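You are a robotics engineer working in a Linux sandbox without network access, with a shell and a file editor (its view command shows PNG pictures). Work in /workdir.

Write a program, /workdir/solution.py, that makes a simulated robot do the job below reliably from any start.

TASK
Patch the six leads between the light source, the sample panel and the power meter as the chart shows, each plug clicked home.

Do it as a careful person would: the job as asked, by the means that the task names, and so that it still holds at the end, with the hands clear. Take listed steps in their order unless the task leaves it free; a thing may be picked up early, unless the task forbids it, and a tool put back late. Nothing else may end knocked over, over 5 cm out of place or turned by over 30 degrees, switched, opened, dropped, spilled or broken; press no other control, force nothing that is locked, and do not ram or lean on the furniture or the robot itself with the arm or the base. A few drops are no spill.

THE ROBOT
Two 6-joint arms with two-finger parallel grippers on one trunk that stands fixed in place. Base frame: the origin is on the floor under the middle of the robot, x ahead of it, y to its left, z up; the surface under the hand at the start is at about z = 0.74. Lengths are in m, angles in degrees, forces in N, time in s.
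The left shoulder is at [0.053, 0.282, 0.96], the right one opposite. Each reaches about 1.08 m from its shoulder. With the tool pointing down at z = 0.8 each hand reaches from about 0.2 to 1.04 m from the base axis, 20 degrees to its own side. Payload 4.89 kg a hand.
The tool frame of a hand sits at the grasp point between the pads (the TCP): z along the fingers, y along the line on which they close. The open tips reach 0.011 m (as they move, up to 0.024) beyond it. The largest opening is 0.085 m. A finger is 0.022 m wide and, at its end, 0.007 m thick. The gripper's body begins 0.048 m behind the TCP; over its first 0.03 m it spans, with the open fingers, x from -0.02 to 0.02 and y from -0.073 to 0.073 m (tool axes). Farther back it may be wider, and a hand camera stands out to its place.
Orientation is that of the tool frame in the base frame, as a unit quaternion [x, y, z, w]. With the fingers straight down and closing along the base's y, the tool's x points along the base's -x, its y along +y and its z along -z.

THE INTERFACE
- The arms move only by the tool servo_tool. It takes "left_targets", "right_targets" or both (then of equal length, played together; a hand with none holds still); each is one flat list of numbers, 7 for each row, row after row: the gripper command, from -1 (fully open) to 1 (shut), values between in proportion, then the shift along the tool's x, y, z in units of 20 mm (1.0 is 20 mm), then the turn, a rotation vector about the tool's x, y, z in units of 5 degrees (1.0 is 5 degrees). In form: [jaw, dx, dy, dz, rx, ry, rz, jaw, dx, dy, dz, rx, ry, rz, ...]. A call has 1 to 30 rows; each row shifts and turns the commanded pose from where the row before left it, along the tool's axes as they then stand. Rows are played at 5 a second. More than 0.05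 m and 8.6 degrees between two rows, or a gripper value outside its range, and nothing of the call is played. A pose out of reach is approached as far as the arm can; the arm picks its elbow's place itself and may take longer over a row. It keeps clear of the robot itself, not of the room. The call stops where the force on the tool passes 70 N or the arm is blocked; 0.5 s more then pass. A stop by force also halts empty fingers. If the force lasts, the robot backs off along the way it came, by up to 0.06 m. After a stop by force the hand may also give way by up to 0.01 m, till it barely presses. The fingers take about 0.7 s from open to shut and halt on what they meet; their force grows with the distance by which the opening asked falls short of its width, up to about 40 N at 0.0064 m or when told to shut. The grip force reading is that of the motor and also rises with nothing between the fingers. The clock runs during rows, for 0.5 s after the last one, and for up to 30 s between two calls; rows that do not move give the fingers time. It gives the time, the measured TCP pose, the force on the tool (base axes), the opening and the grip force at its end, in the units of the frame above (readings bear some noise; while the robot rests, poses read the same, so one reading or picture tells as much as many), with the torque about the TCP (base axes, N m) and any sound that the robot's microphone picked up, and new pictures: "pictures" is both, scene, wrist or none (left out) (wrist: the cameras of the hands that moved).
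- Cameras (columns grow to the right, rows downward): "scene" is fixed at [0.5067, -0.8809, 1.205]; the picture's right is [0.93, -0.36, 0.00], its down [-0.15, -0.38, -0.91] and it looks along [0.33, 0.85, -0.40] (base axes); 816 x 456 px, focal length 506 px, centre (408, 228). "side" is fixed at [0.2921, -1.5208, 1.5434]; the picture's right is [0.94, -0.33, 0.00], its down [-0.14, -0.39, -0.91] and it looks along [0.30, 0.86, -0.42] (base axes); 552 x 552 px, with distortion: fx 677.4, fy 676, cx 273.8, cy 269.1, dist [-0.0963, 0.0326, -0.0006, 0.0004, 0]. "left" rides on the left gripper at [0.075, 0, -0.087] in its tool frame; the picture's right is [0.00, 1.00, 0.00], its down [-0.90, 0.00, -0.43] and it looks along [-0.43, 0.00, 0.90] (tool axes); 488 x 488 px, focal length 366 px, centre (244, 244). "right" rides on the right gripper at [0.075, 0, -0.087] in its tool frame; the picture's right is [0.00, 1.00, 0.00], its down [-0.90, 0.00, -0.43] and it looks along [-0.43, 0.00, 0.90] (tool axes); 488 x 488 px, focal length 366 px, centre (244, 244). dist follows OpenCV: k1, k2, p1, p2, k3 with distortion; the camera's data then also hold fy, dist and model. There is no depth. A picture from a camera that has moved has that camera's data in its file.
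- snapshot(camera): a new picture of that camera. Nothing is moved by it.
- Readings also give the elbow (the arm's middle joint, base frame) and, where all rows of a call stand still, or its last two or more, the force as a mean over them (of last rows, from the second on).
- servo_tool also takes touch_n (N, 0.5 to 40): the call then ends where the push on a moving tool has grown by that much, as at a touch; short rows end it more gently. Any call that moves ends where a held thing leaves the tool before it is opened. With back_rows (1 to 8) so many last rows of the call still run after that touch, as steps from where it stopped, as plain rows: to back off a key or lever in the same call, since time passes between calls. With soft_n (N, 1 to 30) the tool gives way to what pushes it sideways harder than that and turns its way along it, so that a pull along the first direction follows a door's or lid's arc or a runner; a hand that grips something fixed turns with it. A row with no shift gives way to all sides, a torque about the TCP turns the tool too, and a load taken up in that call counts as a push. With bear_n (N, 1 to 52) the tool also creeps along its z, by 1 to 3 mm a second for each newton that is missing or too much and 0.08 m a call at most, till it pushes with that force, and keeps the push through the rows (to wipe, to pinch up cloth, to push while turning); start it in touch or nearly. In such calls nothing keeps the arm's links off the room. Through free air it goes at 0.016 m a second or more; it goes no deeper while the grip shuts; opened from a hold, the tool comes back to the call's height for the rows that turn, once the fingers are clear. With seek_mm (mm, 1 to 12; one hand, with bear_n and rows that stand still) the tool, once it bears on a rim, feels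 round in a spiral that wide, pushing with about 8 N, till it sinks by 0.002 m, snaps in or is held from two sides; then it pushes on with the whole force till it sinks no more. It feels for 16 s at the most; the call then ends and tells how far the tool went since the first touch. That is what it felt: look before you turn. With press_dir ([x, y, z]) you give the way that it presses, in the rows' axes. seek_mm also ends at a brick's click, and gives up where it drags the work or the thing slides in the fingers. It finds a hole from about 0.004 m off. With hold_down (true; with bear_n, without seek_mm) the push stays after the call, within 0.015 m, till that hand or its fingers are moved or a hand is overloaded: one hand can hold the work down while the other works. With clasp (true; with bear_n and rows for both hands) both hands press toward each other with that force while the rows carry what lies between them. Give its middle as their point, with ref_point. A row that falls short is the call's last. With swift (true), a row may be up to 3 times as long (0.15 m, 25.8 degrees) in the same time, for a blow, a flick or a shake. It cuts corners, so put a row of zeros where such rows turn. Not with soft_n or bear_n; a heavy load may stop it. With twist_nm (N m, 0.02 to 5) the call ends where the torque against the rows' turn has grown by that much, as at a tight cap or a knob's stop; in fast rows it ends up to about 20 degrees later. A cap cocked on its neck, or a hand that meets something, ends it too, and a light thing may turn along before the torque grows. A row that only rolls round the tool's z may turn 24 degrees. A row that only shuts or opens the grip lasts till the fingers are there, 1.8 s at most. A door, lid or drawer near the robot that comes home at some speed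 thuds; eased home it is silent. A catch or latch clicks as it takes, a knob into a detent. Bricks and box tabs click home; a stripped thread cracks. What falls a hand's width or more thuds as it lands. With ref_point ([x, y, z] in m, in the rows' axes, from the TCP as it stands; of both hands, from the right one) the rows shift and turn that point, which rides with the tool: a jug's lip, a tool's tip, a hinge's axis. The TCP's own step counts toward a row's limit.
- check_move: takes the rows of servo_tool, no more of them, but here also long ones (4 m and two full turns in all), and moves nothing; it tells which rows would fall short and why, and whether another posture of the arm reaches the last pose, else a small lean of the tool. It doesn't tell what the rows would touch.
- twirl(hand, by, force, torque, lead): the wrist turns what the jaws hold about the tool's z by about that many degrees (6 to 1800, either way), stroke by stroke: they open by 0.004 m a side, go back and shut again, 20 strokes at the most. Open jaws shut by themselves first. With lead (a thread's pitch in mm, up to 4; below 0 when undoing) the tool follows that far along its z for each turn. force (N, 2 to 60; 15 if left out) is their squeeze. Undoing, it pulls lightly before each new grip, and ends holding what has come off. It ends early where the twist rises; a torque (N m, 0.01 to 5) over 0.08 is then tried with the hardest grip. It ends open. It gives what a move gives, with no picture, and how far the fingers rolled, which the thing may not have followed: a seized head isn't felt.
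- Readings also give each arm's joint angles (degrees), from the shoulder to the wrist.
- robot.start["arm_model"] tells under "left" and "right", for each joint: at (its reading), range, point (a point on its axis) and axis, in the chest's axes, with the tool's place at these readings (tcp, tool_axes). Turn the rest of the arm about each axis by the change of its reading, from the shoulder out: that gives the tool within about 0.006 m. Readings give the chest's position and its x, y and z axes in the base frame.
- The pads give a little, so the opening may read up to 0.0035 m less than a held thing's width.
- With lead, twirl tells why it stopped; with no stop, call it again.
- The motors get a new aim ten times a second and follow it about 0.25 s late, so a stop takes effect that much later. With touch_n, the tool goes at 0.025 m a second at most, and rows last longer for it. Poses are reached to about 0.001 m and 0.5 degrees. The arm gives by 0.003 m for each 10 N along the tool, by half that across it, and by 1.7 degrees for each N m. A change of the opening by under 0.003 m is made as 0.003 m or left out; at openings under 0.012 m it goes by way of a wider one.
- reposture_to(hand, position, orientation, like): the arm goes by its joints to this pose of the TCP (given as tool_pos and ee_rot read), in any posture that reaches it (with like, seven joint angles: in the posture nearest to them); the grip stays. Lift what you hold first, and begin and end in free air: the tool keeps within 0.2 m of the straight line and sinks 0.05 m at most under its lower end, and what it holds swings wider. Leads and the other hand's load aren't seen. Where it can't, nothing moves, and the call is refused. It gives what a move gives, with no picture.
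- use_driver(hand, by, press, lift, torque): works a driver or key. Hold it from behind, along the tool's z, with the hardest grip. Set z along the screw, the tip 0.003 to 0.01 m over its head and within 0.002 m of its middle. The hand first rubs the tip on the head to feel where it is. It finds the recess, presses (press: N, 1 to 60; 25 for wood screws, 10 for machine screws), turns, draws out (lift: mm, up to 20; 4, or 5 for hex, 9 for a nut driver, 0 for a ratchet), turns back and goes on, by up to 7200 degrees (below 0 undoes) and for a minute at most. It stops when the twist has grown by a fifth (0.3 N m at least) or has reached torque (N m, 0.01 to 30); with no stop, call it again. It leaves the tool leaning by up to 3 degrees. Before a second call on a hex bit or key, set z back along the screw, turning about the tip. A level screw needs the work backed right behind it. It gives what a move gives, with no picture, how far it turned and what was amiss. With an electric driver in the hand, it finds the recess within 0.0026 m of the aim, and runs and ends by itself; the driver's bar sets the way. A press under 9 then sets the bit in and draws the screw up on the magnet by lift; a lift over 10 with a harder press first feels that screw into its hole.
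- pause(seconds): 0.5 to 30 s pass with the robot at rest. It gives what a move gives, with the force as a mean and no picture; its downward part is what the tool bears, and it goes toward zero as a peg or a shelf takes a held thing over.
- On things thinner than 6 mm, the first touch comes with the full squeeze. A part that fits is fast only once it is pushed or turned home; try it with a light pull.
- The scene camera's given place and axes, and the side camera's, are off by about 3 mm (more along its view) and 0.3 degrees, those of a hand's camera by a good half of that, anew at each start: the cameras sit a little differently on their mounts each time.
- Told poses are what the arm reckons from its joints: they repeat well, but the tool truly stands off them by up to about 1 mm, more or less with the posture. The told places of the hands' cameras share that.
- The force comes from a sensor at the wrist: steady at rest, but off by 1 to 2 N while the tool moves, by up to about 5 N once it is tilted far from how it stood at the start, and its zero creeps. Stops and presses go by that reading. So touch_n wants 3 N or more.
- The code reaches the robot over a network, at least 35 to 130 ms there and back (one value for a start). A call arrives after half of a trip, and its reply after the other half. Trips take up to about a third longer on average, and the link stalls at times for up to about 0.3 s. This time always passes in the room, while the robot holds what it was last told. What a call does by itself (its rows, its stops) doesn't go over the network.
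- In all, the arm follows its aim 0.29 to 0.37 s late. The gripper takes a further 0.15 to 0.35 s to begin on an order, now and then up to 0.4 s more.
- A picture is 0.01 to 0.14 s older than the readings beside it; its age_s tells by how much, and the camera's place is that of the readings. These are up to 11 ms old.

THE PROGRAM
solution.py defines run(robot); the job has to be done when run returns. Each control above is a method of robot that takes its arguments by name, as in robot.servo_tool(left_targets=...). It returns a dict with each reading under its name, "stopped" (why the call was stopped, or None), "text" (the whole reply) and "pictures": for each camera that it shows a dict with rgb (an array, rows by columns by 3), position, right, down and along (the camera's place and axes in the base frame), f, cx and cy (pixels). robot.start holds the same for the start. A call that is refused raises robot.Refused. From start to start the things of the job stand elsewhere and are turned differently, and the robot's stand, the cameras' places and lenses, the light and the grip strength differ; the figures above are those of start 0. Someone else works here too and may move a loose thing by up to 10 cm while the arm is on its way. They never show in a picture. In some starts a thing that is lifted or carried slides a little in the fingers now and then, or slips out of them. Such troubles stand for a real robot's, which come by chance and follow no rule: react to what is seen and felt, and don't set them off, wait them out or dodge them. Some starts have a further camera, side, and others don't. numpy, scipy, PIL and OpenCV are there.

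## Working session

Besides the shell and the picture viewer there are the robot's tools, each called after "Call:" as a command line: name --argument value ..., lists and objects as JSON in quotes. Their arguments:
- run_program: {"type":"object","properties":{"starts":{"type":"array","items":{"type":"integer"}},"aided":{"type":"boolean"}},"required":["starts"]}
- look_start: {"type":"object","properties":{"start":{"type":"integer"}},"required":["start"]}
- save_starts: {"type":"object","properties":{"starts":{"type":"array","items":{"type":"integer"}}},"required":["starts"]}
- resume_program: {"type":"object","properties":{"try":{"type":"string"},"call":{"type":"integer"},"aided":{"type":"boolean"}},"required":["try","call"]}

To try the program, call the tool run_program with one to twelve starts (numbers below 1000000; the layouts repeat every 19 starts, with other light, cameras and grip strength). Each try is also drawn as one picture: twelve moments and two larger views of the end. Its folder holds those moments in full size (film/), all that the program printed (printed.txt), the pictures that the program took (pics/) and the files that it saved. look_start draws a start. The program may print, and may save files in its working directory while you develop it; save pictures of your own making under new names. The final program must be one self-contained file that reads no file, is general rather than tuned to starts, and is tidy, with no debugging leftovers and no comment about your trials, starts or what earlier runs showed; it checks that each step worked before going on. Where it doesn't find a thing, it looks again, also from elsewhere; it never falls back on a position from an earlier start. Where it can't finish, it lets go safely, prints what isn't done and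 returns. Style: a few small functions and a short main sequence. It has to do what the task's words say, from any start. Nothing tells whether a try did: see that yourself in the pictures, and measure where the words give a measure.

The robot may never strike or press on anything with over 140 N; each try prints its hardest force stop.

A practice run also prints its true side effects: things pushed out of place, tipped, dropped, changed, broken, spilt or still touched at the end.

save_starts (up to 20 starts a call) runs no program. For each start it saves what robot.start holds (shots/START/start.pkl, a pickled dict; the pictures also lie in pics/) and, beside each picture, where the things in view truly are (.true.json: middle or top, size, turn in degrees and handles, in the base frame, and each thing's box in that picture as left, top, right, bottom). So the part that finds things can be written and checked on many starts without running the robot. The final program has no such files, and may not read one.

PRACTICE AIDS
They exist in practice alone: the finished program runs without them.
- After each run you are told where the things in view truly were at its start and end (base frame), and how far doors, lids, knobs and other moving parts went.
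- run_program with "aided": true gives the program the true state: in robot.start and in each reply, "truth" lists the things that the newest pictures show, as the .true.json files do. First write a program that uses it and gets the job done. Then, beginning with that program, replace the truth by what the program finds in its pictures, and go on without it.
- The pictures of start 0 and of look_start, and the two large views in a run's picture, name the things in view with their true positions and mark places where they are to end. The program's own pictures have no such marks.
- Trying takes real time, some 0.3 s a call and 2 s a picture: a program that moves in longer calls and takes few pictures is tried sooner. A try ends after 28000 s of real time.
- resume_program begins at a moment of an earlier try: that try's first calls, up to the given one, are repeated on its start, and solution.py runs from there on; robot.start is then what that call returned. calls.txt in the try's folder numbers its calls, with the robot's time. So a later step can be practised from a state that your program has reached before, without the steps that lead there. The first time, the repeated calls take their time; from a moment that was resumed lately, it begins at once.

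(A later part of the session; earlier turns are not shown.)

```bash
cd /workdir; cat dev/p3_job.py | tail -n +331
```

```text
def fish(hand, station, grasp):
    """Lift a lead by its cable till the plug at its end hangs free, and lay it out along the bench."""
    LOGV("JOB", grasp.part.colour, "fish", hand.name, 0.0, 0.0)  #DEV
    LOGV(f"fish{grasp.part.place[:2].round(2)}{grasp.part.yaw}")  #DEV
    station.tried.append(grasp)
    hand.alone().move(grasp.pose(0.2))
    if take_hanging(hand, grasp) if grasp.lean else take(hand, grasp, 0.0):
        top = np.array([station.face - 0.13, hand.position[1], BENCH + 0.33])
        inward = np.sign(station.middle - top[1])
        with suppress(Interrupted):
            hand.ease((hand.position + 0.02 * UP, hand.angles), (top, (grasp.yaw, 0.0)))
        hand.ease((top + [0.0, 0.2 * inward, -0.29], (grasp.yaw if abs(grasp.yaw) > 45 else -70.0 * inward, 0.0)))
    let_go(hand, station)


def pass_over(giver, station, plug):
    """Pass a plug that lies on its side to the other hand, the two at right angles; the new, flat hold or None."""
    def pose(hand, back=0.0):
        angles = (0.0, holds[hand].lean, -45.0 * hand.side)
        return meeting - frame(*angles) @ (holds[hand].middle + back * UP), angles

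    taker, plug = giver.other, close_look(giver.alone(), station, plug, by_front(plug))[0]
    if not plug or not station.fitted(giver, by_front(plug), (), 0.0):
        return None
    if not (take(giver, by_front(plug), 0.003) and lies_on_side(giver)):
        return let_go(giver, station)
    meeting = np.array([station.face - 0.17, np.clip(plug.place[1], -0.15, 0.1), BENCH + 0.13])
    holds = {giver: Hold.at(plug, giver.position, giver.angles),
             taker: Hold.at(plug, *by_housing(plug.moved(-0.007)).pose(0.0025))}
    giver.ease(lifted(giver, station), pose(giver))
    taker.set_gap(0.036)
    taker.move(pose(taker, 0.12), pose(taker, 0.03))
    taker.move(pose(taker), touch_n=6)
    if not taker.reply["stopped"]:
        taker.grip(0.0)
    LOGV("passed", round(taker.gap * 1000, 1))  #DEV
    keeper = taker if taker.holds and taker.gap > PLUG_HEIGHT - 0.001 else giver
    keeper.other.grip(STRADDLE)
    keeper.other.move(pose(keeper.other, 0.08))
    keeper.alone().ease(holds[keeper].pose(meeting + PLUG_TIP * heading(0.0), 0.0))
    return holds[taker] if lies_flat(taker) else put_back(keeper, station)


# ---------------------------------------------------------------- plugging in

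def serves(hand, port):
    return hand.reaches(port.place + [-0.02, 0.0, 0.03], (port.yaw, LEAN))


def press_home(hand, station, port):
    """Push a plug that sticks in its socket the rest of the way, with the fingers behind its housing."""
    behind = port.ahead(hand, 0.056) - 0.003 * UP - frame(port.yaw, LEAN) @ [0.0, 0.0, FINGERTIP]
    force, hand.heard = 25 if port.clicked and not port.checks else 40, ""
    hand.set_gap(STRADDLE)
    hand.move((behind + 0.07 * UP, (port.yaw, LEAN)), (behind + 0.02 * UP, (port.yaw, LEAN)))
    hand.move((behind, (port.yaw, LEAN)), touch_n=6)
    hand.grip(0.009)
    hand.shift(0.032 * heading(port.yaw), step=0.002, touch_n=force)
    if not hand.reply["stopped"]:
        hand.shift(-0.014 * heading(port.yaw))
    port.clicked = port.clicked or "snap" in hand.heard
    let_go(hand, station)


def push_in(hand, hold, port, seek):
    """Feed the held plug into the socket and push, harder each time, till it latches; how deep its tip is then."""
    def tip():
        return hand.position + hand.axes @ hold.point(PLUG_TIP)

    def depth():
        return (tip() - port.ahead(hand, 0.0)) @ forward

    forward = heading(port.yaw)
    hand.move(*(hold.pose(port.ahead(hand, distance), port.yaw) for distance in (0.013, -0.007)), step=0.003, touch_n=12)
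    LOGV("fed", round(depth() * 1000, 1))  #DEV
    if -0.004 < depth() < 0.003:
        hand.play([[0.0] * 6] * 3, bear_n=10, seek_mm=seek, press_dir=(forward @ hand.axes).tolist())
        LOGV("sought", round(depth() * 1000, 1))  #DEV
    for goal in (0.017, 0.0215, 0.026):
        if depth() < 0.002 or "snap" in hand.heard:
            break
        hand.move(hold.pose(tip() + (goal - depth()) * forward, port.yaw), step=0.003, touch_n=40)
        LOGV("pushed", port.name, hand.heard, round(depth() * 1000, 1))  #DEV
        if not hand.reply["stopped"]:
            hand.shift((depth() - goal) * forward)
    return depth()


def insert(hand, station, hold, port):
    """Carry the held plug to its port and click it home; lay it down again if it won't go in."""
    waiting = port.ahead(hand, 0.03) + 0.02 * UP
    path = [lifted(hand, station), hold.pose(waiting - 0.025 * heading(port.yaw) + 0.02 * UP, port.yaw)]
    for seek in (4, 7):
        hand.ease(*path, hold.pose(waiting, port.yaw))
        seen = measure_hold(hand, hand.look(), port.colour, hold)
        if not seen or not seen.fit_to_insert():
            break
        hold, hand.heard = seen, ""
        port.filled = push_in(hand, hold, port, seek) > 0.007 or "snap" in hand.heard
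        if port.filled:
            port.clicked, port.checks = "snap" in hand.heard, 0
            let_go(hand, station)
            if not port.clicked:
                LOGV("press home")  #DEV
                press_home(hand, station, port)
            return
        path = [(hand.position - 0.025 * heading(port.yaw), hand.angles)]
    lying = Plug(port.colour, np.r_[hand.position[:2], BENCH + PLUG_HEIGHT / 2], port.yaw)
    lay_down(hand, station, hold, station.free_spot(lying, hand))


def stands_out(view, port, hand):
    """How far a port's plug is short of home, by the strip between its housing and the plate's top; None if it is gone."""
    top = Plug(port.colour, port.ahead(hand, 0.0) + UP * PLUG_HEIGHT / 2, port.yaw)
    own, sight = colour_maps(view.rgb)[port.colour], top.place - view.eye
    if view.share(own, top.points(np.arange(-27, -11), [-3, 0, 3])) < 0.3:
        return None
    white, coloured = (np.array([view.share(layer, top.points([along], range(-4, 5))) for along in range(8, -19, -1)])
                       for layer in (view.rgb.min(2), own * np.ptp(view.rgb, axis=2)))
    strip = (falling_edge(-coloured) - falling_edge(white[:8])) / 1000
    return strip + (PLATE[1] - PLUG_HEIGHT) / 2 * sight[0] / sight[2] - HOME_GAP


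def inspect(hands, station):
    """Press home the plugs that stand out, and count a port as open if its plug is gone; whether all was in order."""
    in_order = True
    for box in (station.ports[:3], station.ports[3:6], station.ports[6:9], station.ports[9:]):
        hand = max(hands, key=lambda hand: hand.side * (box[1].place[1] + 0.07)).alone()
        hand.set_gap(WIDE)
        view = hand.look((box[1].ahead(hand, 0.07) + 0.12 * UP, (0.0, 25.0)))
        for port in box:
            out = stands_out(view, port, hand)
            LOGV("inspect", port.name, out and round(out * 1000, 2))  #DEV
            port.filled = out is not None
            port.clicked = port.clicked and port.filled
            if port.filled and (out > DOUBT[0] + port.checks * DOUBT[1] or not port.clicked):
                press_home((hand if serves(hand, port) else hand.other).alone(), station, port)
                in_order = False
            port.checks += 1
    return in_order and not station.open_ports()


# ---------------------------------------------------------------- the job

def urgency(station, plug):
    """How soon a plug should be dealt with.

    First comes one that was just moved, then those at the bench's edge and beside the boxes, then the mate of a seated
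    one, then lead by lead from the front, since the loop of a lead sweeps over what lies before it. Of a lead's two plugs
    the one that lies further back goes first, so that its cable doesn't cross the other.
    """
    clearance, last = station.face - plug.place[0], station.last
    behind = sum(np.sign((mate.place - plug.place) @ heading(plug.yaw)) for mate in station.mates(plug))
    return (0.9 * bool(last and last.colour == plug.colour and last.distance(plug) < 0.03)
            + 0.8 * (plug.moved(-0.09).place[0] < station.edge) + (clearance < 0.09) * (1.0 - 9 * clearance)
            + 0.3 * (len(station.open_ports(plug.colour)) == 1) + clearance + 0.06 * behind
            - 0.1 * max(station.tries(plug.colour) - 6, 0))


def bother(station, plug, port, hands):
    """What speaks against this port for the plug: plugs under it, and a mate that must cross over or change hands."""
    cost = 0.25 * sum(other.place[0] > station.face - 0.1 and abs(other.place[1] - port.place[1]) < 0.04
                      for other in station.others(plug))
    for mate, rest in zip(station.mates(plug), [rest for rest in station.open_ports(plug.colour) if rest is not port]):
        cost += 0.04 * ((plug.place[1] > mate.place[1]) != (port.place[1] > rest.place[1]))
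        cost += 0.08 * (not any(hand.reaches(*by_housing(mate).pose(HOVER)) and serves(hand, rest) for hand in hands))
    return cost


def choose(station, hands):
    """The next hand, plug, port and grasp, or None."""
    options = []
    for plug in station.plugs:
        grasps = max(station.maps, key=lambda bench: bench.match(plug)).grasps(plug)
        for hand in hands:
            grasp = station.best_grasp(hand, grasps, station.others(plug), spare=0.007)
            for port in station.open_ports(plug.colour) if grasp else ():
                indirect = bool(grasp.along or not serves(hand, port))
                cost = 0.1 * grasp.cost + 0.08 * indirect - 0.02 * hand.side * plug.place[1]
                cost += bother(station, plug, port, hands) - urgency(station, plug)
                options.append((cost, hand, plug, port, grasp))
    return min(options, key=lambda option: option[0])[1:] if options else None


def choose_cable(station, hands, only_hanging):
    """A hand and a grasp on the cable of a lead that has a plug out of sight, or None."""
    known = station.plugs + [port for port in station.ports if port.filled]
    for colour in HUES:
        ends = [end.place for end in known if end.colour == colour]
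        parts = [(bench, part) for bench in station.maps for part in bench.stretches(colour)] if len(ends) < 2 else []
        grasps = [Grasp(part.moved((station.edge + 0.012 - part.place[0]) / heading(part.yaw)[0]), -0.3, 0.0, WIDE, 45.0)
                  for _, part in parts if 0.01 < part.place[0] - station.edge < 0.03 and abs(part.yaw) < 65]
        if grasps or not only_hanging:
            grasps += [bench.pinch(part, -0.3, 2 * part.place[0] - sum(np.linalg.norm(part.place - end) for end in ends))
                       for bench, part in parts if station.edge + 0.02 < part.place[0] < station.face - 0.09]
        options = [(hand, grasp) for hand in hands if (grasp := station.best_grasp(hand, grasps, station.plugs, 0.03))]
        if options:
            return min(options, key=lambda option: option[1].cost - 0.1 * option[0].side * option[1].part.place[1])
    return None


def deliver(hand, station, bench, plug, port):
    """Plug in the plug just taken, or lay it where it can be taken better; lay it down too if its cable catches."""
    hold, on_side = Hold.at(plug, hand.position, hand.angles), lies_on_side(hand)
    next_hand = hand if serves(hand.other if on_side else hand, port) else hand.other
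    try:
        pull_clear(hand, station, bench, plug)
        if lies_flat(hand) and next_hand is hand:
            return insert(hand, station, hold, port)
        LOGV("relay")  #DEV
        lay_down(hand, station, hold, station.free_spot(plug, hand, next_hand, by_front if on_side else by_housing))
    except Interrupted as trouble:
        LOGV("snag", trouble)  #DEV
        if not hand.holds:
            raise
        return lay_down(hand, station, hold, station.free_spot(plug, hand))
    hold = on_side and pass_over(next_hand, station, station.last)
    return hold and insert(next_hand.other, station, hold, port)


def work_on(station, hand, plug, port, grasp):
    """One step toward patching a port: free the plug, hand it on or plug it in."""
    LOGV("JOB", plug.colour, port.name, hand.name, round(grasp.along, 3), grasp.roll)  #DEV
    hand.alone()
    planned, bench, station.last = grasp, None, None
    if not grasp.on_cable:
        plug, bench = close_look(hand, station, plug, grasp)
        grasp = plug and station.best_grasp(hand, bench.grasps(plug), station.others(plug))
    station.tried.append(grasp or planned)
    if not grasp:
        return
    LOGV("grasp", round(grasp.along, 3), grasp.roll)  #DEV
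    if grasp.along:
        slide(hand, station, plug, grasp, bench and bench.crossed(plug))
    elif held := take_housing(hand, station, grasp):
        deliver(hand, station, bench, held, port)
    else:
        let_go(hand, station)


def next_step(station, hands):
    """Look over the bench and do what is most pressing; whether there was anything to do."""
    station.survey(min(hands[::-1], key=lambda hand: hand.parked).alone())
    job = choose(station, hands)
    cable = choose_cable(station, hands, only_hanging=bool(job))
    if cable:
        fish(cable[0], station, cable[1])
    elif job:
        work_on(station, *job)
    return bool(cable or job)


def recover(hand, station):
    """Set down what the hand holds and park it; shake off a cable that keeps it from there."""
    aside = hand.position[1] + 0.2 * hand.force[1] / max(np.linalg.norm(hand.force), SNAG)
    for tilt in (None, None, *TILTS, *TILTS):
        with suppress(Interrupted):
            if tilt and not hand.holds:
                LOGV("shake", tilt)  #DEV
                shake_off(hand, station, aside, tilt)
            put_back(hand, station)
            return hand.park()
    raise Stuck(f"the {hand.name} hand is caught")


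def patch_all(station, hands):
    """Work on the open ports for as long as a plug can be found and reached, and check the result."""
    checks = 0
    for _ in range(MOST_STEPS):
        try:
            if station.open_ports() and next_step(station, hands):
                continue
            checks += 1
            if inspect(hands, station) or checks >= MOST_CHECKS:
                return
        except Interrupted as trouble:
            LOGV("interrupted", trouble)  #DEV
            print(f"Freeing the {trouble.hand.name} hand: {trouble}")
            recover(trouble.hand, station)
            if trouble.hand.other.holds:
                recover(trouble.hand.other, station)


def run(robot):
    hands, ports = [Hand(robot, "left"), Hand(robot, "right")], []
    hands[1].other, hands[0].other = hands
    try:
        ports = find_ports(hands)
        assign_colours(hands[1], ports)
        patch_all(Station(ports), hands)
    except (Stuck, Interrupted) as trouble:
        print("Stopped:", trouble)
    for hand in hands:
        with suppress(Interrupted):
            hand.set_gap(max(hand.gap, STRADDLE))
            hand.park()
    missing = [port.name for port in ports if not port.clicked] if ports else PORT_NAMES
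    print("Not patched: " + ", ".join(missing) if missing else "All six leads are patched.")
```

```bash
cd /workdir; cat dev/p2_plugs.py; ls runs/043_start369; cat runs/043_start369/printed.txt
```

```text
@dataclass
class Plug:
    """A lying plug (or a stretch of its lead): its middle and the heading of its tip."""
    colour: str
    place: np.ndarray
    yaw: float
    score: float = 0.0

    def points(self, along, across):
        """A grid of points on the level of its axis, given in mm from its middle."""
        along, across = (grid.reshape(-1, 1) / 1000 for grid in np.meshgrid(along, across))
        return self.place + along * heading(self.yaw) + across * heading(self.yaw + 90.0)

    def moved(self, along):
        return replace(self, place=self.place + along * heading(self.yaw))

    def distance(self, other):
        return np.linalg.norm(self.place - other.place)


def skin(*parts):
    """Patches on a plug's sides and top: place (along, across, above), size with the facing (across, above), and kind.

    Each part is given by its two ends and its half widths there (mm), whether it is square, and whether it is coloured.
    """
    patches, turn = [], np.radians(np.arange(-45.0, 226.0, 22.5))
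    for ends, halves, square, coloured in parts:
        shape = np.c_[np.cos(turn), np.sin(turn)]
        shape = np.clip(1.42 * shape, -1, 1) * [1.0, PLUG_HEIGHT / PLUG_WIDTH] if square else shape
        for along in np.arange(ends[0] + 1, ends[1], 2):
            outline = shape * np.interp(along, ends, halves)
            patches += [(along, *middle, side[1], -side[0], coloured)
                        for middle, side in zip((outline[1:] + outline[:-1]) / 2, np.diff(outline, axis=0))]
    return np.array(patches)


SKIN = skin(((-41, -31), (1.3, 1.3), False, True), ((-31, -11), (2.0, 4.3), False, False),  # cable and boot
            ((-10, 18), (7.0, 7.0), True, True), ((19, 31), (5.6, 5.6), True, False))  # housing and nose


class BenchMap:
    """A part of the bench as if seen from straight above, in cells of 1 mm."""

    def __init__(self, view, low, high):
        self.view, self.corner = view, np.r_[low, BENCH + PLUG_HEIGHT / 2]
        x, y = np.meshgrid(*(np.arange(a, b, 0.001) for a, b in zip(low, high)), indexing="ij")
        pixels = view.pixels(np.dstack([x, y, np.full_like(x, self.corner[2])])).astype(np.float32)
        rgb = cv2.remap(view.rgb, pixels, None, cv2.INTER_LINEAR, borderValue=(0.8, 0.8, 0.8))
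        self.colours = {name: cv2.GaussianBlur(layer, (0, 0), 1.0) for name, layer in colour_maps(rgb).items()}
        self.vivid = cv2.GaussianBlur(vividness(rgb), (0, 0), 1.0)
        ground = cv2.morphologyEx(rgb.min(2), cv2.MORPH_CLOSE, np.ones((35, 35)))
        dark = np.clip((0.64 - rgb.max(2) / np.maximum(ground, 0.3)) / 0.18, 0, 1)
        self.dark = cv2.GaussianBlur(dark, (0, 0), 0.8) * (1 - self.vivid)

    def values(self, layer, points):
        """The layer where these points appear in it."""
        eye = self.view.eye
        flat = eye + (points - eye) * ((self.corner[2] - eye[2]) / (points[:, 2:] - eye[2]))
        return map_coordinates(layer, (flat - self.corner)[:, :2].T * 1000, order=1)

    def match(self, plug):
        """How well (-1 to 1) the map shows a plug at this pose; what other leads hide counts neither for nor against."""
        axes = np.array([heading(plug.yaw), heading(plug.yaw + 90.0), UP])
        points, facing = plug.place + SKIN[:, :3] @ axes / 1000, SKIN[:, 3:5] @ axes[1:] @ (self.view.eye - plug.place)
        own, dark, vivid = (self.values(layer, points) for layer in (self.colours[plug.colour], self.dark, self.vivid))
        fitting = np.where(SKIN[:, 5], own + vivid, 2 * dark + vivid - 0.5 * own) - 1
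        spilling = self.values(self.colours[plug.colour], plug.points(np.arange(-8, 17, 4), [-12, 12])).mean()
        return np.average(fitting, weights=np.maximum(facing, 1e-9)) - 0.3 * spilling

    def fit(self, colour, cell):
        """The best pose for a plug whose housing lies at this cell."""
        def plug_at(pose):
            return Plug(colour, self.corner + np.r_[pose[:2], 0] / 1000, wrap(3 * pose[2])).moved(-0.004)

        def misfit(pose):
            return -self.match(plug_at(pose))

        rough = min((np.r_[cell, yaw / 3] for yaw in range(0, 360, 10)), key=misfit)
        best = min((minimize(misfit, pose, method="Nelder-Mead",
                             options={"initial_simplex": pose + 3 * np.eye(4, 3), "xatol": 0.15, "fatol": 0.002})
                    for pose in (rough, rough + [0, 0, 60])), key=lambda result: result.fun)
        return replace(plug_at(best.x), score=-best.fun)

    def plugs(self, colour):
        """The plugs of one colour that are wholly in view, the clearest first."""
        solid, found = cv2.GaussianBlur(self.colours[colour], (0, 0), 6.0), []
        for _ in range(6):
            if solid.max() < 0.40:
                break
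            cell = np.unravel_index(np.argmax(solid), solid.shape)
            plug = self.fit(colour, cell)
            cv2.circle(solid, (int(cell[1]), int(cell[0])), 13, 0.0, -1)
            ends = self.view.pixels(plug.points([-28, 28], [0])) - self.view.middle
            if plug.score > 0.3 and np.abs(ends).max() < self.view.middle[0]:
                found.append(plug)
        found.sort(key=lambda plug: -plug.score)
        return [plug for k, plug in enumerate(found) if all(plug.distance(better) > 0.013 for better in found[:k])]

    def strangers(self, plug, along, across, above=0.004):
        """The share that other leads cover of a patch on or beside the plug (a span and offsets in mm)."""
        points = plug.points(np.arange(*along), across) + above * UP
        return np.mean(self.values(self.vivid, points) - self.values(self.colours[plug.colour], points))

    def crossed(self, plug):
        """Whether its own or another cable lies over the plug's housing, or another over its boot and along its side."""
        along = np.arange(-70, 50)
        own = np.array([self.values(self.colours[plug.colour], plug.points(along, [across]) + 0.005 * UP)
                        for across in (-12, 12)])
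        beside = max(self.strangers(plug, (-11, 12), side * np.array([7, 8.5, 10]), 0.002) for side in (-1, 1))
        return (own.max(1).min() > 0.6 and -16 < along[own.argmax(1)].mean() < 18
                or self.strangers(plug, (-9, 18), [-4, -2, 0, 2, 4], PLUG_HEIGHT / 2) > 0.04
                or beside > 0.45 and self.strangers(plug, (-40, -11), [-2, 0, 2]) > 0.03)

    def cable(self, plug):
        """Stretches of the plug's cable, with their distance ahead of its middle."""
        here = plug.moved(-0.031)
        for step in range(1, 30):
            ways = [replace(here, yaw=here.yaw + turn).moved(-0.005) for turn in (0, -8, 8, -16, 16, -27, 27, -40, 40)]
            seen = [self.values(self.colours[plug.colour], way.points([-9, -6, -3, 0, 3], [0])).mean() for way in ways]
            if max(seen) < 0.15:
                return
            here = ways[int(np.argmax(seen - 0.015 * np.arange(len(ways))))]
            if step % 3 == 0:
                yield -0.031 - 0.005 * step, here

    def stretches(self, colour):
        """Stretches of a lead's cable from all over the map."""
        def shown(part):
            return self.values(self.colours[colour], part.points(np.arange(-12, 13, 3), [0])).mean()

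        line = self.colours[colour].copy()
        while line.max() > 0.45:
            cell = np.unravel_index(np.argmax(line), line.shape)
            cv2.circle(line, (int(cell[1]), int(cell[0])), 15, 0.0, -1)
            part = max((Plug(colour, self.corner + np.r_[cell, 0] / 1000, yaw) for yaw in range(-90, 90, 10)), key=shown)
            if shown(part) > 0.4:
                yield part

    def pinch(self, part, along, cost, gap=STRADDLE, most_roll=9):
        """An upright grasp on a part of a lead; other cables on and beside the part add to its cost."""
        beside = self.values(self.vivid, part.points(np.arange(-11, 12), [-13, -10, -7, 7, 10, 13]) + 0.004 * UP).mean()
        cost += 2 * self.strangers(part, (-11, 12), [-3, 0, 3]) + beside
        return Grasp(part, along, wrap(2 * part.yaw) / 2, gap, 0.0, most_roll, cost=cost)

    def grasps(self, plug):
        """The ways to take hold of a plug: by its housing to carry it, else by its boot, nose or cable to slide it."""
        return [replace(by_housing(plug), cost=2.5 * self.crossed(plug)),
                self.pinch(plug.moved(-0.024), -0.024, 0.5, 0.014, 27),
                self.pinch(plug.moved(0.031), 0.031, 0.6, 0.017, 18),
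                *(self.pinch(part, along, 2.1 - along) for along, part in self.cable(plug))]


@dataclass
class Grasp:
    """The fingers astride a part of a lying lead that is this far (along) ahead of its plug's middle."""
    part: Plug
    along: float
    yaw: float
    gap: float
    lean: float
    most_roll: int = 0
    roll: float = 0.0
    cost: float = 0.0

    @property
    def on_cable(self):
        return self.along < -0.03

    def pose(self, height):
        """The tool's pose with the fingers' lowest corner this high over the bench."""
        axes, down = frame(self.yaw, self.lean, self.roll), frame(self.yaw, 0.0, self.roll)[:, 2]
        corner = np.abs(axes[2, :2]) @ [FINGER_HALF, self.gap / 2 + FINGER_THICK]
        tips = self.part.place + down / down[2] * (BENCH + height + corner - self.part.place[2])
        tips[:2] += 0.002 * down[:2]  # rolled, the lower finger is to meet the part first
        return tips - FINGERTIP * axes[:, 2], (self.yaw, self.lean, self.roll)

    def carried(self, plug, spot):
        """The same grasp once the plug has been taken to another spot."""
        turn = Rotation.from_euler("z", wrap(spot.yaw - plug.yaw), degrees=True)
        return replace(self, part=replace(self.part, place=spot.place + turn.apply(self.part.place - plug.place)),
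                       yaw=self.yaw + wrap(spot.yaw - plug.yaw))


def by_housing(plug):
    return Grasp(plug, 0.0, plug.yaw, STRADDLE, LEAN)


def by_front(plug):
    """A grasp on the front of the housing, which leaves its rear to the other hand."""
    return Grasp(plug.moved(0.02), 0.02, plug.yaw, STRADDLE, 0.0)


@dataclass
class Hold:
    """How a plug sits in the fingers: its middle in tool axes, and the lean of the tool that makes it level."""
    middle: np.ndarray
    lean: float

    @classmethod
    def at(cls, plug, position, angles):
        """The hold that fingers at this pose get on a lying plug."""
        return cls((plug.place - position) @ frame(*angles) * [1, 0, 1], angles[1])

    def point(self, along, across=0.0, above=0.0):
        return self.middle + np.array([along, across, above]) @ frame(0.0, self.lean)

    def pose(self, tip, yaw):
        """The tool's pose that puts the plug's tip there, level and pointing along yaw."""
        return tip - frame(yaw, self.lean) @ self.point(PLUG_TIP), (yaw, self.lean)

    def fit_to_insert(self):
        ahead = (frame(0.0, self.lean) @ (self.middle - [0.0, 0.0, FINGERTIP]))[0]
        return -0.004 < ahead < 0.012 and 4.0 < self.lean < 28.0


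def measure_hold(hand, view, colour, expected):
    """The hold as the picture shows it; None if the plug is gone or back to front, or another cable hangs on its nose."""
    def pixel(hold, *mark):
        return view.pixels(hand.position + hand.axes @ hold.point(*mark))

    def housing_rows(hold):
        return np.array([pixel(hold, -0.0105, 0.0, 0.0051)[1], pixel(hold, 0.018, 0.0, 0.0052)[1]])

    def hold_at(change):
        return Hold(expected.point(0.0015 * change[0], 0.0, 0.001 * change[1]), expected.lean + 4.0 * change[2])

    def shown(layer, alongs, acrosses):
        marks = np.array([hold.point(along / 1000, across / 1000, 0.004) for along in alongs for across in acrosses])
        return view.share(layer, hand.position + marks @ hand.axes.T)

    column = int(round(pixel(expected, 0.0)[0]))
    strip = view.rgb[:, column - 2:column + 3].mean(1, keepdims=True)
    coloured, light = colour_maps(strip)[colour][:, 0] > 0.5, (2 * strip.max(2) - strip.min(2))[:, 0]
    runs = np.flatnonzero(np.diff(np.r_[0, coloured | (light > 0.75), 0])).reshape(-1, 2)
    housings = [run for run in runs
                if 235 < run[0] < 340 and 35 < run[1] - run[0] < 95 and coloured[slice(*run)].mean() > 0.25]
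    if not housings:
        LOGV("no hold", runs.tolist())  #DEV
        return None
    rows = [row - 5 + falling_edge(sign * light[row - 5:row + 5]) for row, sign in zip(housings[0], (-1, 1))]
    fit = least_squares(lambda change: np.r_[housing_rows(hold_at(change)) - rows, change], np.zeros(3))
    hold, maps = hold_at(fit.x), colour_maps(view.rgb)
    foreign = shown(sum(maps.values()) - maps[colour], range(20, 28), (-3, 0, 3))
    blunt = min(shown(1.0 * (view.rgb.max(2) < 0.5), range(-22, -18), [across]) for across in (-4.6, 4.6))
    LOGV("hold", colour, np.round(rows, 1), fit.x * [1.5, 1, 4], fit.fun[:2], f"foreign {foreign:.3f} blunt {blunt:.2f}")  #DEV
    return hold if foreign < 0.12 and blunt < 0.7 else None
calls.txt
film
film.png
pics
printed.txt
solution.py
Freeing the right hand: stopped in row 1 (right hand): the force on the tool passed its limit at 905 N (the readings are from after the stop); the commanded pose is now the measured one
All six leads are patched.
```

```bash
cd /workdir; cat > solution.py <<'EOF'
def run(robot):
    print(robot.start["text"])
    r = robot.snapshot(camera="right")
    r = robot.snapshot(camera="scene")
EOF
sed -n 330,346p runs/043_start369/calls.txt; ls runs/043_start369/pics | sed -n 1,400p | tr '\n' ' '
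```

```text
330 958.5 s servo_tool
331 959.6 s servo_tool
332 962.5 s servo_tool
333 964.4 s servo_tool
334 966.5 s servo_tool
335 967.5 s servo_tool
336 971.8 s servo_tool
337 973.3 s servo_tool
338 974.9 s servo_tool
339 976.5 s servo_tool
340 979.1 s servo_tool
341 983.7 s servo_tool
342 984.8 s servo_tool
343 994.3 s servo_tool
344 995.4 s servo_tool
345 997.5 s servo_tool
346 998.6 s servo_tool
000_left.json 000_left.png 000_right.json 000_right.png 000_scene.json 000_scene.png 000_side.json 000_side.png 002_left.json 002_left.png 004_left.json 004_left.png 005_left.json 005_left.png 008_right.json 008_right.png 009_right.json 009_right.png 011_right.json 011_right.png 012_right.json 012_right.png 015_right.json 015_right.png 018_left.json 018_left.png 029_left.json 029_left.png 040_left.json 040_left.png 043_left.json 043_left.png 046_right.json 046_right.png 057_right.json 057_right.png 066_right.json 066_right.png 069_right.json 069_right.png 070_right.json 070_right.png 081_right.json 081_right.png 084_right.json 084_right.png 085_right.json 085_right.png 100_right.json 100_right.png 102_right.json 102_right.png 105_left.json 105_left.png 115_left.json 115_left.png 123_left.json 123_left.png 126_left.json 126_left.png 128_left.json 128_left.png 130_left.json 130_left.png 132_left.json 132_left.png 144_left.json 144_left.png 147_left.json 147_left.png 149_left.json 149_left.png 151_left.json 151_left.png 153_left.json 153_left.png 164_left.json 164_left.png 167_left.json 167_left.png 170_left.json 170_left.png 172_left.json 172_left.png 174_left.json 174_left.png 187_left.json 187_left.png 190_left.json 190_left.png 192_left.json 192_left.png 194_left.json 194_left.png 196_right.json 196_right.png 206_right.json 206_right.png 209_right.json 209_right.png 211_left.json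 211_left.png 219_left.json 219_left.png 227_left.json 227_left.png 229_left.json 229_left.png 231_left.json 231_left.png 234_left.json 234_left.png 236_right.json 236_right.png 245_right.json 245_right.png 248_right.json 248_right.png 250_right.json 250_right.png 252_right.json 252_right.png 253_right.json 253_right.png 270_right.json 270_right.png 272_right.json 272_right.png 274_right.json 274_right.png 276_right.json 276_right.png 277_right.json 277_right.png 288_right.json 288_right.png 293_right.json 293_right.png 295_right.json 295_right.png 297_right.json 297_right.png 298_right.json 298_right.png 307_right.json 307_right.png 310_right.json 310_right.png 312_right.json 312_right.png 314_right.json 314_right.png 315_right.json 315_right.png 325_right.json 325_right.png 333_right.json 333_right.png 335_right.json 335_right.png 337_right.json 337_right.png 339_right.json 339_right.png 340_right.json 340_right.png 349_right.json 349_right.png 356_right.json 356_right.png 358_right.json 358_right.png 360_right.json 360_right.png 362_right.json 362_right.png 363_right.json 363_right.png 372_right.json 372_right.png 379_right.json 379_right.png 381_right.json 381_right.png 383_right.json 383_right.png 386_right.json 386_right.png 387_right.json 387_right.png 393_right.json 393_right.png 395_right.json 395_right.png 397_right.json 397_right.png 399_right.json 399_right.png 401_left.json 401_left.png 411_left.json 411_left.png 413_left.json 413_left.png 415_left.json 415_left.png 417_left.json 417_left.png 418_left.json 418_left.png 431_left.json 431_left.png 432_left.json 432_left.png 440_left.json 440_left.png 442_left.json 442_left.png 444_left.json 444_left.png 446_left.json 446_left.png 449_right.json 449_right.png 457_right.json 457_right.png 464_right.json 464_right.png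 466_right.json 466_right.png 469_left.json 469_left.png 483_left.json 483_left.png 485_left.json 485_left.png 487_right.json 487_right.png 496_right.json 496_right.png 503_right.json 503_right.png 505_right.json 505_right.png 506_right.json 506_right.png 516_right.json 516_right.png 518_right.json 518_right.png 519_right.json 519_right.png 527_right.json 527_right.png 534_right.json 534_right.png 537_right.json 537_right.png 538_right.json 538_right.png 546_right.json 546_right.png 553_right.json 553_right.png 555_right.json 555_right.png 556_right.json 556_right.png 567_right.json 567_right.png 574_right.json 574_right.png 577_left.json 577_left.png 578_left.json 578_left.png 581_right.json 581_right.png 582_right.json 582_right.png 
```

Call:
resume_program --try "043_start369" --call 339 --aided true

```text
start 369: the program ran to its end; ended at 977 s after 2 calls; force stops 1, the hardest at 905 N; side effects: wl yellow lead is still touched; picture: runs/044_start369/film.png
truly, at the start (base frame, m): yellow test lead middle [0.565, 0.04, 0.662]; yellow test plug middle [0.627, -0.098, 0.745], turned -160.0 degrees; yellow test plug middle [0.627, -0.022, 0.746], turned -137.0 degrees; orange test lead middle [0.794, -0.344, 0.742]; orange test plug middle [0.763, -0.158, 0.745], turned 20.0 degrees; orange test plug middle [0.815, -0.208, 0.745], turned 20.0 degrees; purple test lead middle [0.717, 0.11, 0.742]; purple test plug middle [0.795, -0.072, 0.745], turned -153.0 degrees; purple test plug middle [0.794, 0.001, 0.745], turned -153.0 degrees; green test lead middle [0.697, -0.392, 0.742]; green test plug middle [0.71, -0.197, 0.745], turned -25.0 degrees; green test plug middle [0.711, -0.269, 0.745], turned -25.0 degrees; red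 test lead middle [0.65, 0.191, 0.742]; red test plug middle [0.735, 0.01, 0.745], turned -151.0 degrees; red test plug middle [0.731, 0.083, 0.745], turned -151.0 degrees; blue test lead middle [0.648, -0.43, 0.742]
truly, at the end (base frame, m): yellow test lead middle [0.73, 0.024, 0.757]; yellow test plug middle [0.835, -0.079, 0.786], turned -88.0 degrees; yellow test plug middle [0.836, 0.205, 0.786], turned -90.0 degrees; orange test lead middle [0.766, -0.048, 0.75]; orange test plug middle [0.731, -0.153, 0.745], turned 13.0 degrees; orange test plug middle [0.835, 0.161, 0.786], turned -90.0 degrees; purple test lead middle [0.727, 0.02, 0.753]; purple test plug middle [0.835, -0.166, 0.786], turned -90.0 degrees; purple test plug middle [0.836, 0.117, 0.786], turned -90.0 degrees; green test lead middle [0.697, -0.392, 0.742]; green test plug middle [0.71, -0.197, 0.745], turned -25.0 degrees; green test plug middle [0.711, -0.269, 0.745], turned -25.0 degrees; red test lead middle [0.802, 0.162, 0.771]; red test plug middle [0.71, 0.12, 0.746], turned -176.0 degrees; red test plug middle [0.765, 0.267, 0.752], turned 145.0 degrees; blue test lead middle [0.694, -0.329, 0.755]
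t: 976.5
left_tool_pos: [0.5797, 0.4206, 1.0286]
left_ee_rot: [0.001, 1.0, 0.0, 0.002]
left_ft_force: [0.3, -0.1, 0.1]
left_mean force: [0.21, -0.01, 0.06]
left_wrist_torque: [-0.01, 0.03, 0.0]
left_finger_gap: 0.0852
left_finger_force: 0.1
left_joint angles: [-15.0, 3.5, 0.0, 103.4, 107.1, 90.0, -15.2]
left_elbow: [0.087, 0.42, 1.3841]
right_tool_pos: [0.7219, -0.1212, 0.7702]
right_ee_rot: [0.617, 0.787, 0.002, 0.001]
right_ft_force: [-0.6, -0.6, 0.9]
right_mean force: [-0.51, -0.68, 0.95]
right_wrist_torque: [0.09, -0.07, 0.0]
right_finger_gap: 0.0187
right_finger_force: 0.1
right_joint angles: [13.7, 46.0, 0.0, 82.5, 128.7, 90.0, 89.9]
right_elbow: [0.3551, -0.341, 1.255]
right joints allow a turn about the tool's z of: [80.0, -260.0]
chest position: [-0.0002, 0.0001, 0.9601]
chest axes: [[1.0, 0.0, 0.0], [0.0, 1.0, 0.0], [0.0, 0.0, 1.0]]
stops so far: 1, the hardest at 905 N
```

Call:
resume_program --try "043_start369" --call 338 --aided true

```text
start 369: the program ran to its end; ended at 975 s after 2 calls; force stops 1, the hardest at 905 N; side effects: wl yellow lead is still touched; picture: runs/045_start369/film.png
truly, at the start (base frame, m): yellow test lead middle [0.565, 0.04, 0.662]; yellow test plug middle [0.627, -0.098, 0.745], turned -160.0 degrees; yellow test plug middle [0.627, -0.022, 0.746], turned -137.0 degrees; orange test lead middle [0.794, -0.344, 0.742]; orange test plug middle [0.763, -0.158, 0.745], turned 20.0 degrees; orange test plug middle [0.815, -0.208, 0.745], turned 20.0 degrees; purple test lead middle [0.717, 0.11, 0.742]; purple test plug middle [0.795, -0.072, 0.745], turned -153.0 degrees; purple test plug middle [0.794, 0.001, 0.745], turned -153.0 degrees; green test lead middle [0.697, -0.392, 0.742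]; green test plug middle [0.71, -0.197, 0.745], turned -25.0 degrees; green test plug middle [0.711, -0.269, 0.745], turned -25.0 degrees; red test lead middle [0.65, 0.191, 0.742]; red test plug middle [0.735, 0.01, 0.745], turned -151.0 degrees; red test plug middle [0.731, 0.083, 0.745], turned -151.0 degrees; blue test lead middle [0.648, -0.43, 0.742]
truly, at the end (base frame, m): yellow test lead middle [0.73, 0.024, 0.756]; yellow test plug middle [0.835, -0.079, 0.786], turned -88.0 degrees; yellow test plug middle [0.836, 0.205, 0.786], turned -90.0 degrees; orange test lead middle [0.766, -0.048, 0.75]; orange test plug middle [0.731, -0.153, 0.745], turned 13.0 degrees; orange test plug middle [0.835, 0.161, 0.786], turned -90.0 degrees; purple test lead middle [0.727, 0.02, 0.753]; purple test plug middle [0.835, -0.166, 0.786], turned -90.0 degrees; purple test plug middle [0.836, 0.117, 0.786], turned -90.0 degrees; green test lead middle [0.697, -0.392, 0.742]; green test plug middle [0.71, -0.197, 0.745], turned -25.0 degrees; green test plug middle [0.711, -0.269, 0.745], turned -25.0 degrees; red test lead middle [0.802, 0.162, 0.771]; red test plug middle [0.71, 0.12, 0.746], turned -176.0 degrees; red test plug middle [0.765, 0.267, 0.752], turned 145.0 degrees; blue test lead middle [0.694, -0.329, 0.755]
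t: 974.9
left_tool_pos: [0.5798, 0.4206, 1.0285]
left_ee_rot: [0.001, 1.0, 0.0, 0.002]
left_ft_force: [0.2, -0.1, 0.0]
left_wrist_torque: [0.0, 0.01, 0.01]
left_finger_gap: 0.0852
left_finger_force: 0.1
left_joint angles: [-15.0, 3.5, 0.0, 103.4, 107.1, 90.0, -15.2]
left_elbow: [0.0872, 0.42, 1.3842]
right_tool_pos: [0.7218, -0.1212, 0.7701]
right_ee_rot: [0.617, 0.787, 0.002, 0.002]
right_ft_force: [-0.5, -0.7, 1.1]
right_wrist_torque: [0.1, -0.06, 0.01]
right_finger_gap: 0.0161
right_finger_force: 0.5
right_joint angles: [13.7, 46.0, 0.0, 82.5, 128.7, 90.0, 89.9]
right_elbow: [0.3551, -0.341, 1.255]
right joints allow a turn about the tool's z of: [80.0, -260.0]
chest position: [-0.0001, 0.0001, 0.9601]
chest axes: [[1.0, 0.0, -0.0001], [0.0, 1.0, 0.0], [0.0001, 0.0, 1.0]]
stops so far: 1, the hardest at 905 N
stopped in row 1 (right hand): the force on the tool changed by as much as was asked; the commanded pose now lies on the row's line, as far along as the tool got
```

Call:
resume_program --try "043_start369" --call 337 --aided true

```text
start 369: the program ran to its end; ended at 974 s after 2 calls; force stops 1, the hardest at 905 N; side effects: wl yellow lead is still touched; picture: runs/046_start369/film.png
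truly, at the start (base frame, m): yellow test lead middle [0.565, 0.04, 0.662]; yellow test plug middle [0.627, -0.098, 0.745], turned -160.0 degrees; yellow test plug middle [0.627, -0.022, 0.746], turned -137.0 degrees; orange test lead middle [0.794, -0.344, 0.742]; orange test plug middle [0.763, -0.158, 0.745], turned 20.0 degrees; orange test plug middle [0.815, -0.208, 0.745], turned 20.0 degrees; purple test lead middle [0.717, 0.11, 0.742]; purple test plug middle [0.795, -0.072, 0.745], turned -153.0 degrees; purple test plug middle [0.794, 0.001, 0.745], turned -153.0 degrees; green test lead middle [0.697, -0.392, 0.742]; green test plug middle [0.71, -0.197, 0.745], turned -25.0 degrees; green test plug middle [0.711, -0.269, 0.745], turned -25.0 degrees; red test lead middle [0.65, 0.191, 0.742]; red test plug middle [0.735, 0.01, 0.745], turned -151.0 degrees; red test plug middle [0.731, 0.083, 0.745], turned -151.0 degrees; blue test lead middle [0.648, -0.43, 0.742]
truly, at the end (base frame, m): yellow test lead middle [0.73, 0.024, 0.757]; yellow test plug middle [0.835, -0.079, 0.786], turned -88.0 degrees; yellow test plug middle [0.836, 0.205, 0.786], turned -90.0 degrees; orange test lead middle [0.767, -0.048, 0.75]; orange test plug middle [0.729, -0.152, 0.745], turned 14.0 degrees; orange test plug middle [0.835, 0.161, 0.786], turned -90.0 degrees; purple test lead middle [0.727, 0.019, 0.753]; purple test plug middle [0.835, -0.166, 0.786], turned -90.0 degrees; purple test plug middle [0.836, 0.117, 0.786], turned -90.0 degrees; green test lead middle [0.697, -0.392, 0.742]; green test plug middle [0.71, -0.197, 0.745], turned -25.0 degrees; green test plug middle [0.711, -0.269, 0.745], turned -25.0 degrees; red test lead middle [0.802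, 0.162, 0.771]; red test plug middle [0.71, 0.12, 0.746], turned -176.0 degrees; red test plug middle [0.765, 0.267, 0.752], turned 145.0 degrees; blue test lead middle [0.694, -0.329, 0.755]
t: 973.3
left_tool_pos: [0.5797, 0.4208, 1.0286]
left_ee_rot: [0.001, 1.0, 0.0, 0.002]
left_ft_force: [0.2, 0.0, 0.0]
left_wrist_torque: [-0.01, 0.0, 0.01]
left_finger_gap: 0.0852
left_finger_force: 0.1
left_joint angles: [-15.0, 3.5, 0.0, 103.4, 107.1, 90.0, -15.2]
left_elbow: [0.0872, 0.42, 1.3842]
right_tool_pos: [0.7214, -0.1214, 0.7833]
right_ee_rot: [0.617, 0.787, -0.003, -0.002]
right_ft_force: [-0.4, -0.8, 0.9]
right_wrist_torque: [0.11, -0.05, 0.02]
right_finger_gap: 0.0161
right_finger_force: 0.1
right_joint angles: [13.7, 45.0, 0.0, 81.7, 126.4, 90.0, 89.8]
right_elbow: [0.3501, -0.342, 1.26]
right joints allow a turn about the tool's z of: [80.0, -260.0]
chest position: [-0.0002, 0.0001, 0.9601]
chest axes: [[1.0, 0.0, 0.0], [0.0, 1.0, 0.0], [0.0, 0.0, 1.0]]
stops so far: 1, the hardest at 905 N
```

```bash
cd /workdir; cat solution.py | head; sed -n 215,275p runs/043_start369/calls.txt | awk '{printf "%s:%s(%.1f) ", $1,$2,$2-p; p=$2} END{print ""}'; head -c 1500 runs/043_start369/pics/277_right.json; echo; head -c 1500 runs/043_start369/pics/288_right.json
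```

```text
def run(robot):
    print(robot.start["text"])
    r = robot.snapshot(camera="right")
    r = robot.snapshot(camera="scene")
215:646.6(646.6) 216:648.9(2.3) 217:650.2(1.3) 218:651.7(1.5) 219:655.3(3.6) 220:658.2(2.9) 221:661.6(3.4) 222:663.2(1.6) 223:664.5(1.3) 224:667.2(2.7) 225:672.2(5.0) 226:673.3(1.1) 227:682.9(9.6) 228:684.0(1.1) 229:687.1(3.1) 230:688.2(1.1) 231:691.1(2.9) 232:692.2(1.1) 233:696.7(4.5) 234:698.1(1.4) 235:699.9(1.8) 236:700.8(0.9) 237:702.0(1.2) 238:702.8(0.8) 239:705.7(2.9) 240:707.0(1.3) 241:709.7(2.7) 242:714.3(4.6) 243:715.4(1.1) 244:716.3(0.9) 245:738.8(22.5) 246:741.7(2.9) 247:742.8(1.1) 248:746.0(3.2) 249:747.0(1.0) 250:749.1(2.1) 251:750.2(1.1) 252:754.4(4.2) 253:755.6(1.2) 254:759.5(3.9) 255:760.4(0.9) 256:761.9(1.5) 257:764.0(2.1) 258:765.3(1.3) 259:768.0(2.7) 260:772.4(4.4) 261:773.5(1.1) 262:783.2(9.7) 263:784.3(1.1) 264:786.7(2.4) 265:787.8(1.1) 266:790.7(2.9) 267:791.8(1.1) 268:796.5(4.7) 269:798.0(1.5) 270:799.8(1.8) 271:800.7(0.9) 272:802.4(1.7) 273:803.5(1.1) 274:806.2(2.7) 275:809.6(3.4) 
{"position": [0.6964, -0.1737, 0.9213], "right": [-0.9948, 0.102, -0.0033], "down": [0.0903, 0.8954, 0.4361], "along": [0.0475, 0.4336, -0.8999], "f": 366.2, "cx": 244.0, "cy": 244.0, "age_s": 0.098}
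{"position": [0.737, -0.1546, 0.9952], "right": [-0.9897, 0.0995, -0.1022], "down": [0.0438, 0.8939, 0.4462], "along": [0.1358, 0.4372, -0.8891], "f": 366.2, "cx": 244.0, "cy": 244.0, "age_s": 0.103}
```

Call:
resume_program --try "043_start369" --call 250 --aided true

```text
start 369: the program ran to its end; ended at 749 s after 2 calls; force stops 1, the hardest at 905 N; side effects: none; picture: runs/047_start369/film.png
truly, at the start (base frame, m): yellow test lead middle [0.565, 0.04, 0.662]; yellow test plug middle [0.627, -0.098, 0.745], turned -160.0 degrees; yellow test plug middle [0.627, -0.022, 0.746], turned -137.0 degrees; orange test lead middle [0.794, -0.344, 0.742]; orange test plug middle [0.763, -0.158, 0.745], turned 20.0 degrees; orange test plug middle [0.815, -0.208, 0.745], turned 20.0 degrees; purple test lead middle [0.717, 0.11, 0.742]; purple test plug middle [0.795, -0.072, 0.745], turned -153.0 degrees; purple test plug middle [0.794, 0.001, 0.745], turned -153.0 degrees; green test lead middle [0.697, -0.392, 0.742]; green test plug middle [0.71, -0.197, 0.745], turned -25.0 degrees; green test plug middle [0.711, -0.269, 0.745], turned -25.0 degrees; red test lead middle [0.65, 0.191, 0.742]; red test plug middle [0.735, 0.01, 0.745], turned -151.0 degrees; red test plug middle [0.731, 0.083, 0.745], turned -151.0 degrees; blue test lead middle [0.648, -0.43, 0.742]
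truly, at the end (base frame, m): yellow test lead middle [0.736, 0.022, 0.759]; yellow test plug middle [0.835, -0.079, 0.786], turned -88.0 degrees; yellow test plug middle [0.836, 0.205, 0.786], turned -90.0 degrees; orange test lead middle [0.77, -0.049, 0.75]; orange test plug middle [0.729, -0.153, 0.745], turned 13.0 degrees; orange test plug middle [0.835, 0.161, 0.786], turned -90.0 degrees; purple test lead middle [0.717, 0.056, 0.747]; purple test plug middle [0.802, -0.154, 0.745], turned -167.0 degrees; purple test plug middle [0.836, 0.117, 0.786], turned -90.0 degrees; green test lead middle [0.697, -0.392, 0.742]; green test plug middle [0.71, -0.197, 0.745], turned -25.0 degrees; green test plug middle [0.711, -0.269, 0.745], turned -25.0 degrees; red test lead middle [0.802, 0.162, 0.771]; red test plug middle [0.71, 0.12, 0.746], turned -176.0 degrees; red test plug middle [0.765, 0.267, 0.752], turned 145.0 degrees; blue test lead middle [0.648, -0.43, 0.742]
t: 749.1
left_tool_pos: [0.5798, 0.4204, 1.0286]
left_ee_rot: [0.001, 1.0, 0.0, 0.002]
left_ft_force: [0.1, -0.6, 0.1]
left_wrist_torque: [0.07, -0.02, 0.0]
left_finger_gap: 0.0852
left_finger_force: 0.1
left_joint angles: [-15.0, 3.5, 0.0, 103.4, 107.1, 89.9, -15.2]
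left_elbow: [0.0872, 0.42, 1.3842]
right_tool_pos: [0.6638, -0.1, 1.11]
right_ee_rot: [0.0, 0.982, 0.19, 0.0]
right_ft_force: [-0.7, -0.1, 0.7]
right_wrist_torque: [-0.01, -0.09, -0.06]
right_finger_gap: 0.0852
right_finger_force: 0.1
right_joint angles: [8.9, 19.5, 0.0, 75.3, 98.3, 68.4, 9.6]
right_elbow: [0.1991, -0.391, 1.361]
right joints allow a turn about the tool's z of: [160.0, -180.0]
chest position: [-0.0002, 0.0, 0.9601]
chest axes: [[1.0, -0.0001, 0.0], [0.0001, 1.0, 0.0001], [0.0, -0.0001, 1.0]]
stops so far: 1, the hardest at 905 N
```

Call:
resume_program --try "043_start369" --call 238 --aided true

```text
start 369: the program ran to its end; ended at 703 s after 2 calls; force stops 1, the hardest at 905 N; side effects: wl yellow lead is still touched; picture: runs/048_start369/film.png
truly, at the start (base frame, m): yellow test lead middle [0.565, 0.04, 0.662]; yellow test plug middle [0.627, -0.098, 0.745], turned -160.0 degrees; yellow test plug middle [0.627, -0.022, 0.746], turned -137.0 degrees; orange test lead middle [0.794, -0.344, 0.742]; orange test plug middle [0.763, -0.158, 0.745], turned 20.0 degrees; orange test plug middle [0.815, -0.208, 0.745], turned 20.0 degrees; purple test lead middle [0.717, 0.11, 0.742]; purple test plug middle [0.795, -0.072, 0.745], turned -153.0 degrees; purple test plug middle [0.794, 0.001, 0.745], turned -153.0 degrees; green test lead middle [0.697, -0.392, 0.742]; green test plug middle [0.71, -0.197, 0.745], turned -25.0 degrees; green test plug middle [0.711, -0.269, 0.745], turned -25.0 degrees; red test lead middle [0.65, 0.191, 0.742]; red test plug middle [0.735, 0.01, 0.745], turned -151.0 degrees; red test plug middle [0.731, 0.083, 0.745], turned -151.0 degrees; blue test lead middle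 [0.648, -0.43, 0.742]
truly, at the end (base frame, m): yellow test lead middle [0.739, 0.02, 0.772]; yellow test plug middle [0.835, -0.079, 0.786], turned -88.0 degrees; yellow test plug middle [0.836, 0.205, 0.786], turned -90.0 degrees; orange test lead middle [0.772, -0.052, 0.75]; orange test plug middle [0.729, -0.153, 0.745], turned 13.0 degrees; orange test plug middle [0.835, 0.161, 0.786], turned -90.0 degrees; purple test lead middle [0.717, 0.053, 0.748]; purple test plug middle [0.803, -0.159, 0.745], turned -165.0 degrees; purple test plug middle [0.836, 0.117, 0.786], turned -90.0 degrees; green test lead middle [0.697, -0.392, 0.742]; green test plug middle [0.71, -0.197, 0.745], turned -25.0 degrees; green test plug middle [0.711, -0.269, 0.745], turned -25.0 degrees; red test lead middle [0.802, 0.162, 0.771]; red test plug middle [0.71, 0.12, 0.746], turned -176.0 degrees; red test plug middle [0.765, 0.267, 0.752], turned 145.0 degrees; blue test lead middle [0.648, -0.43, 0.742]
t: 702.8
left_tool_pos: [0.5797, 0.4205, 1.0286]
left_ee_rot: [0.001, 1.0, 0.0, 0.002]
left_ft_force: [-0.1, -0.4, -0.1]
left_wrist_torque: [0.04, -0.05, 0.0]
left_finger_gap: 0.0852
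left_finger_force: 0.1
left_joint angles: [-15.0, 3.5, 0.0, 103.4, 107.1, 90.0, -15.1]
left_elbow: [0.0872, 0.42, 1.3842]
right_tool_pos: [0.7395, -0.0801, 0.8127]
right_ee_rot: [-0.67, 0.74, -0.031, 0.042]
right_ft_force: [-0.3, -0.6, 0.3]
right_wrist_torque: [0.08, -0.03, 0.0]
right_finger_gap: 0.0012
right_finger_force: 33.6
right_joint angles: [16.8, 44.8, 0.0, 79.1, 129.8, 91.2, -67.6]
right_elbow: [0.3441, -0.327, 1.262]
right joints allow a turn about the tool's z of: [240.0, -100.0]
chest position: [-0.0003, 0.0, 0.9601]
chest axes: [[1.0, 0.0, 0.0001], [0.0, 1.0, 0.0001], [-0.0001, -0.0001, 1.0]]
stops so far: 1, the hardest at 905 N
stopped in row 1 (right hand): the held thing left the tool; the commanded pose is now the measured one
```

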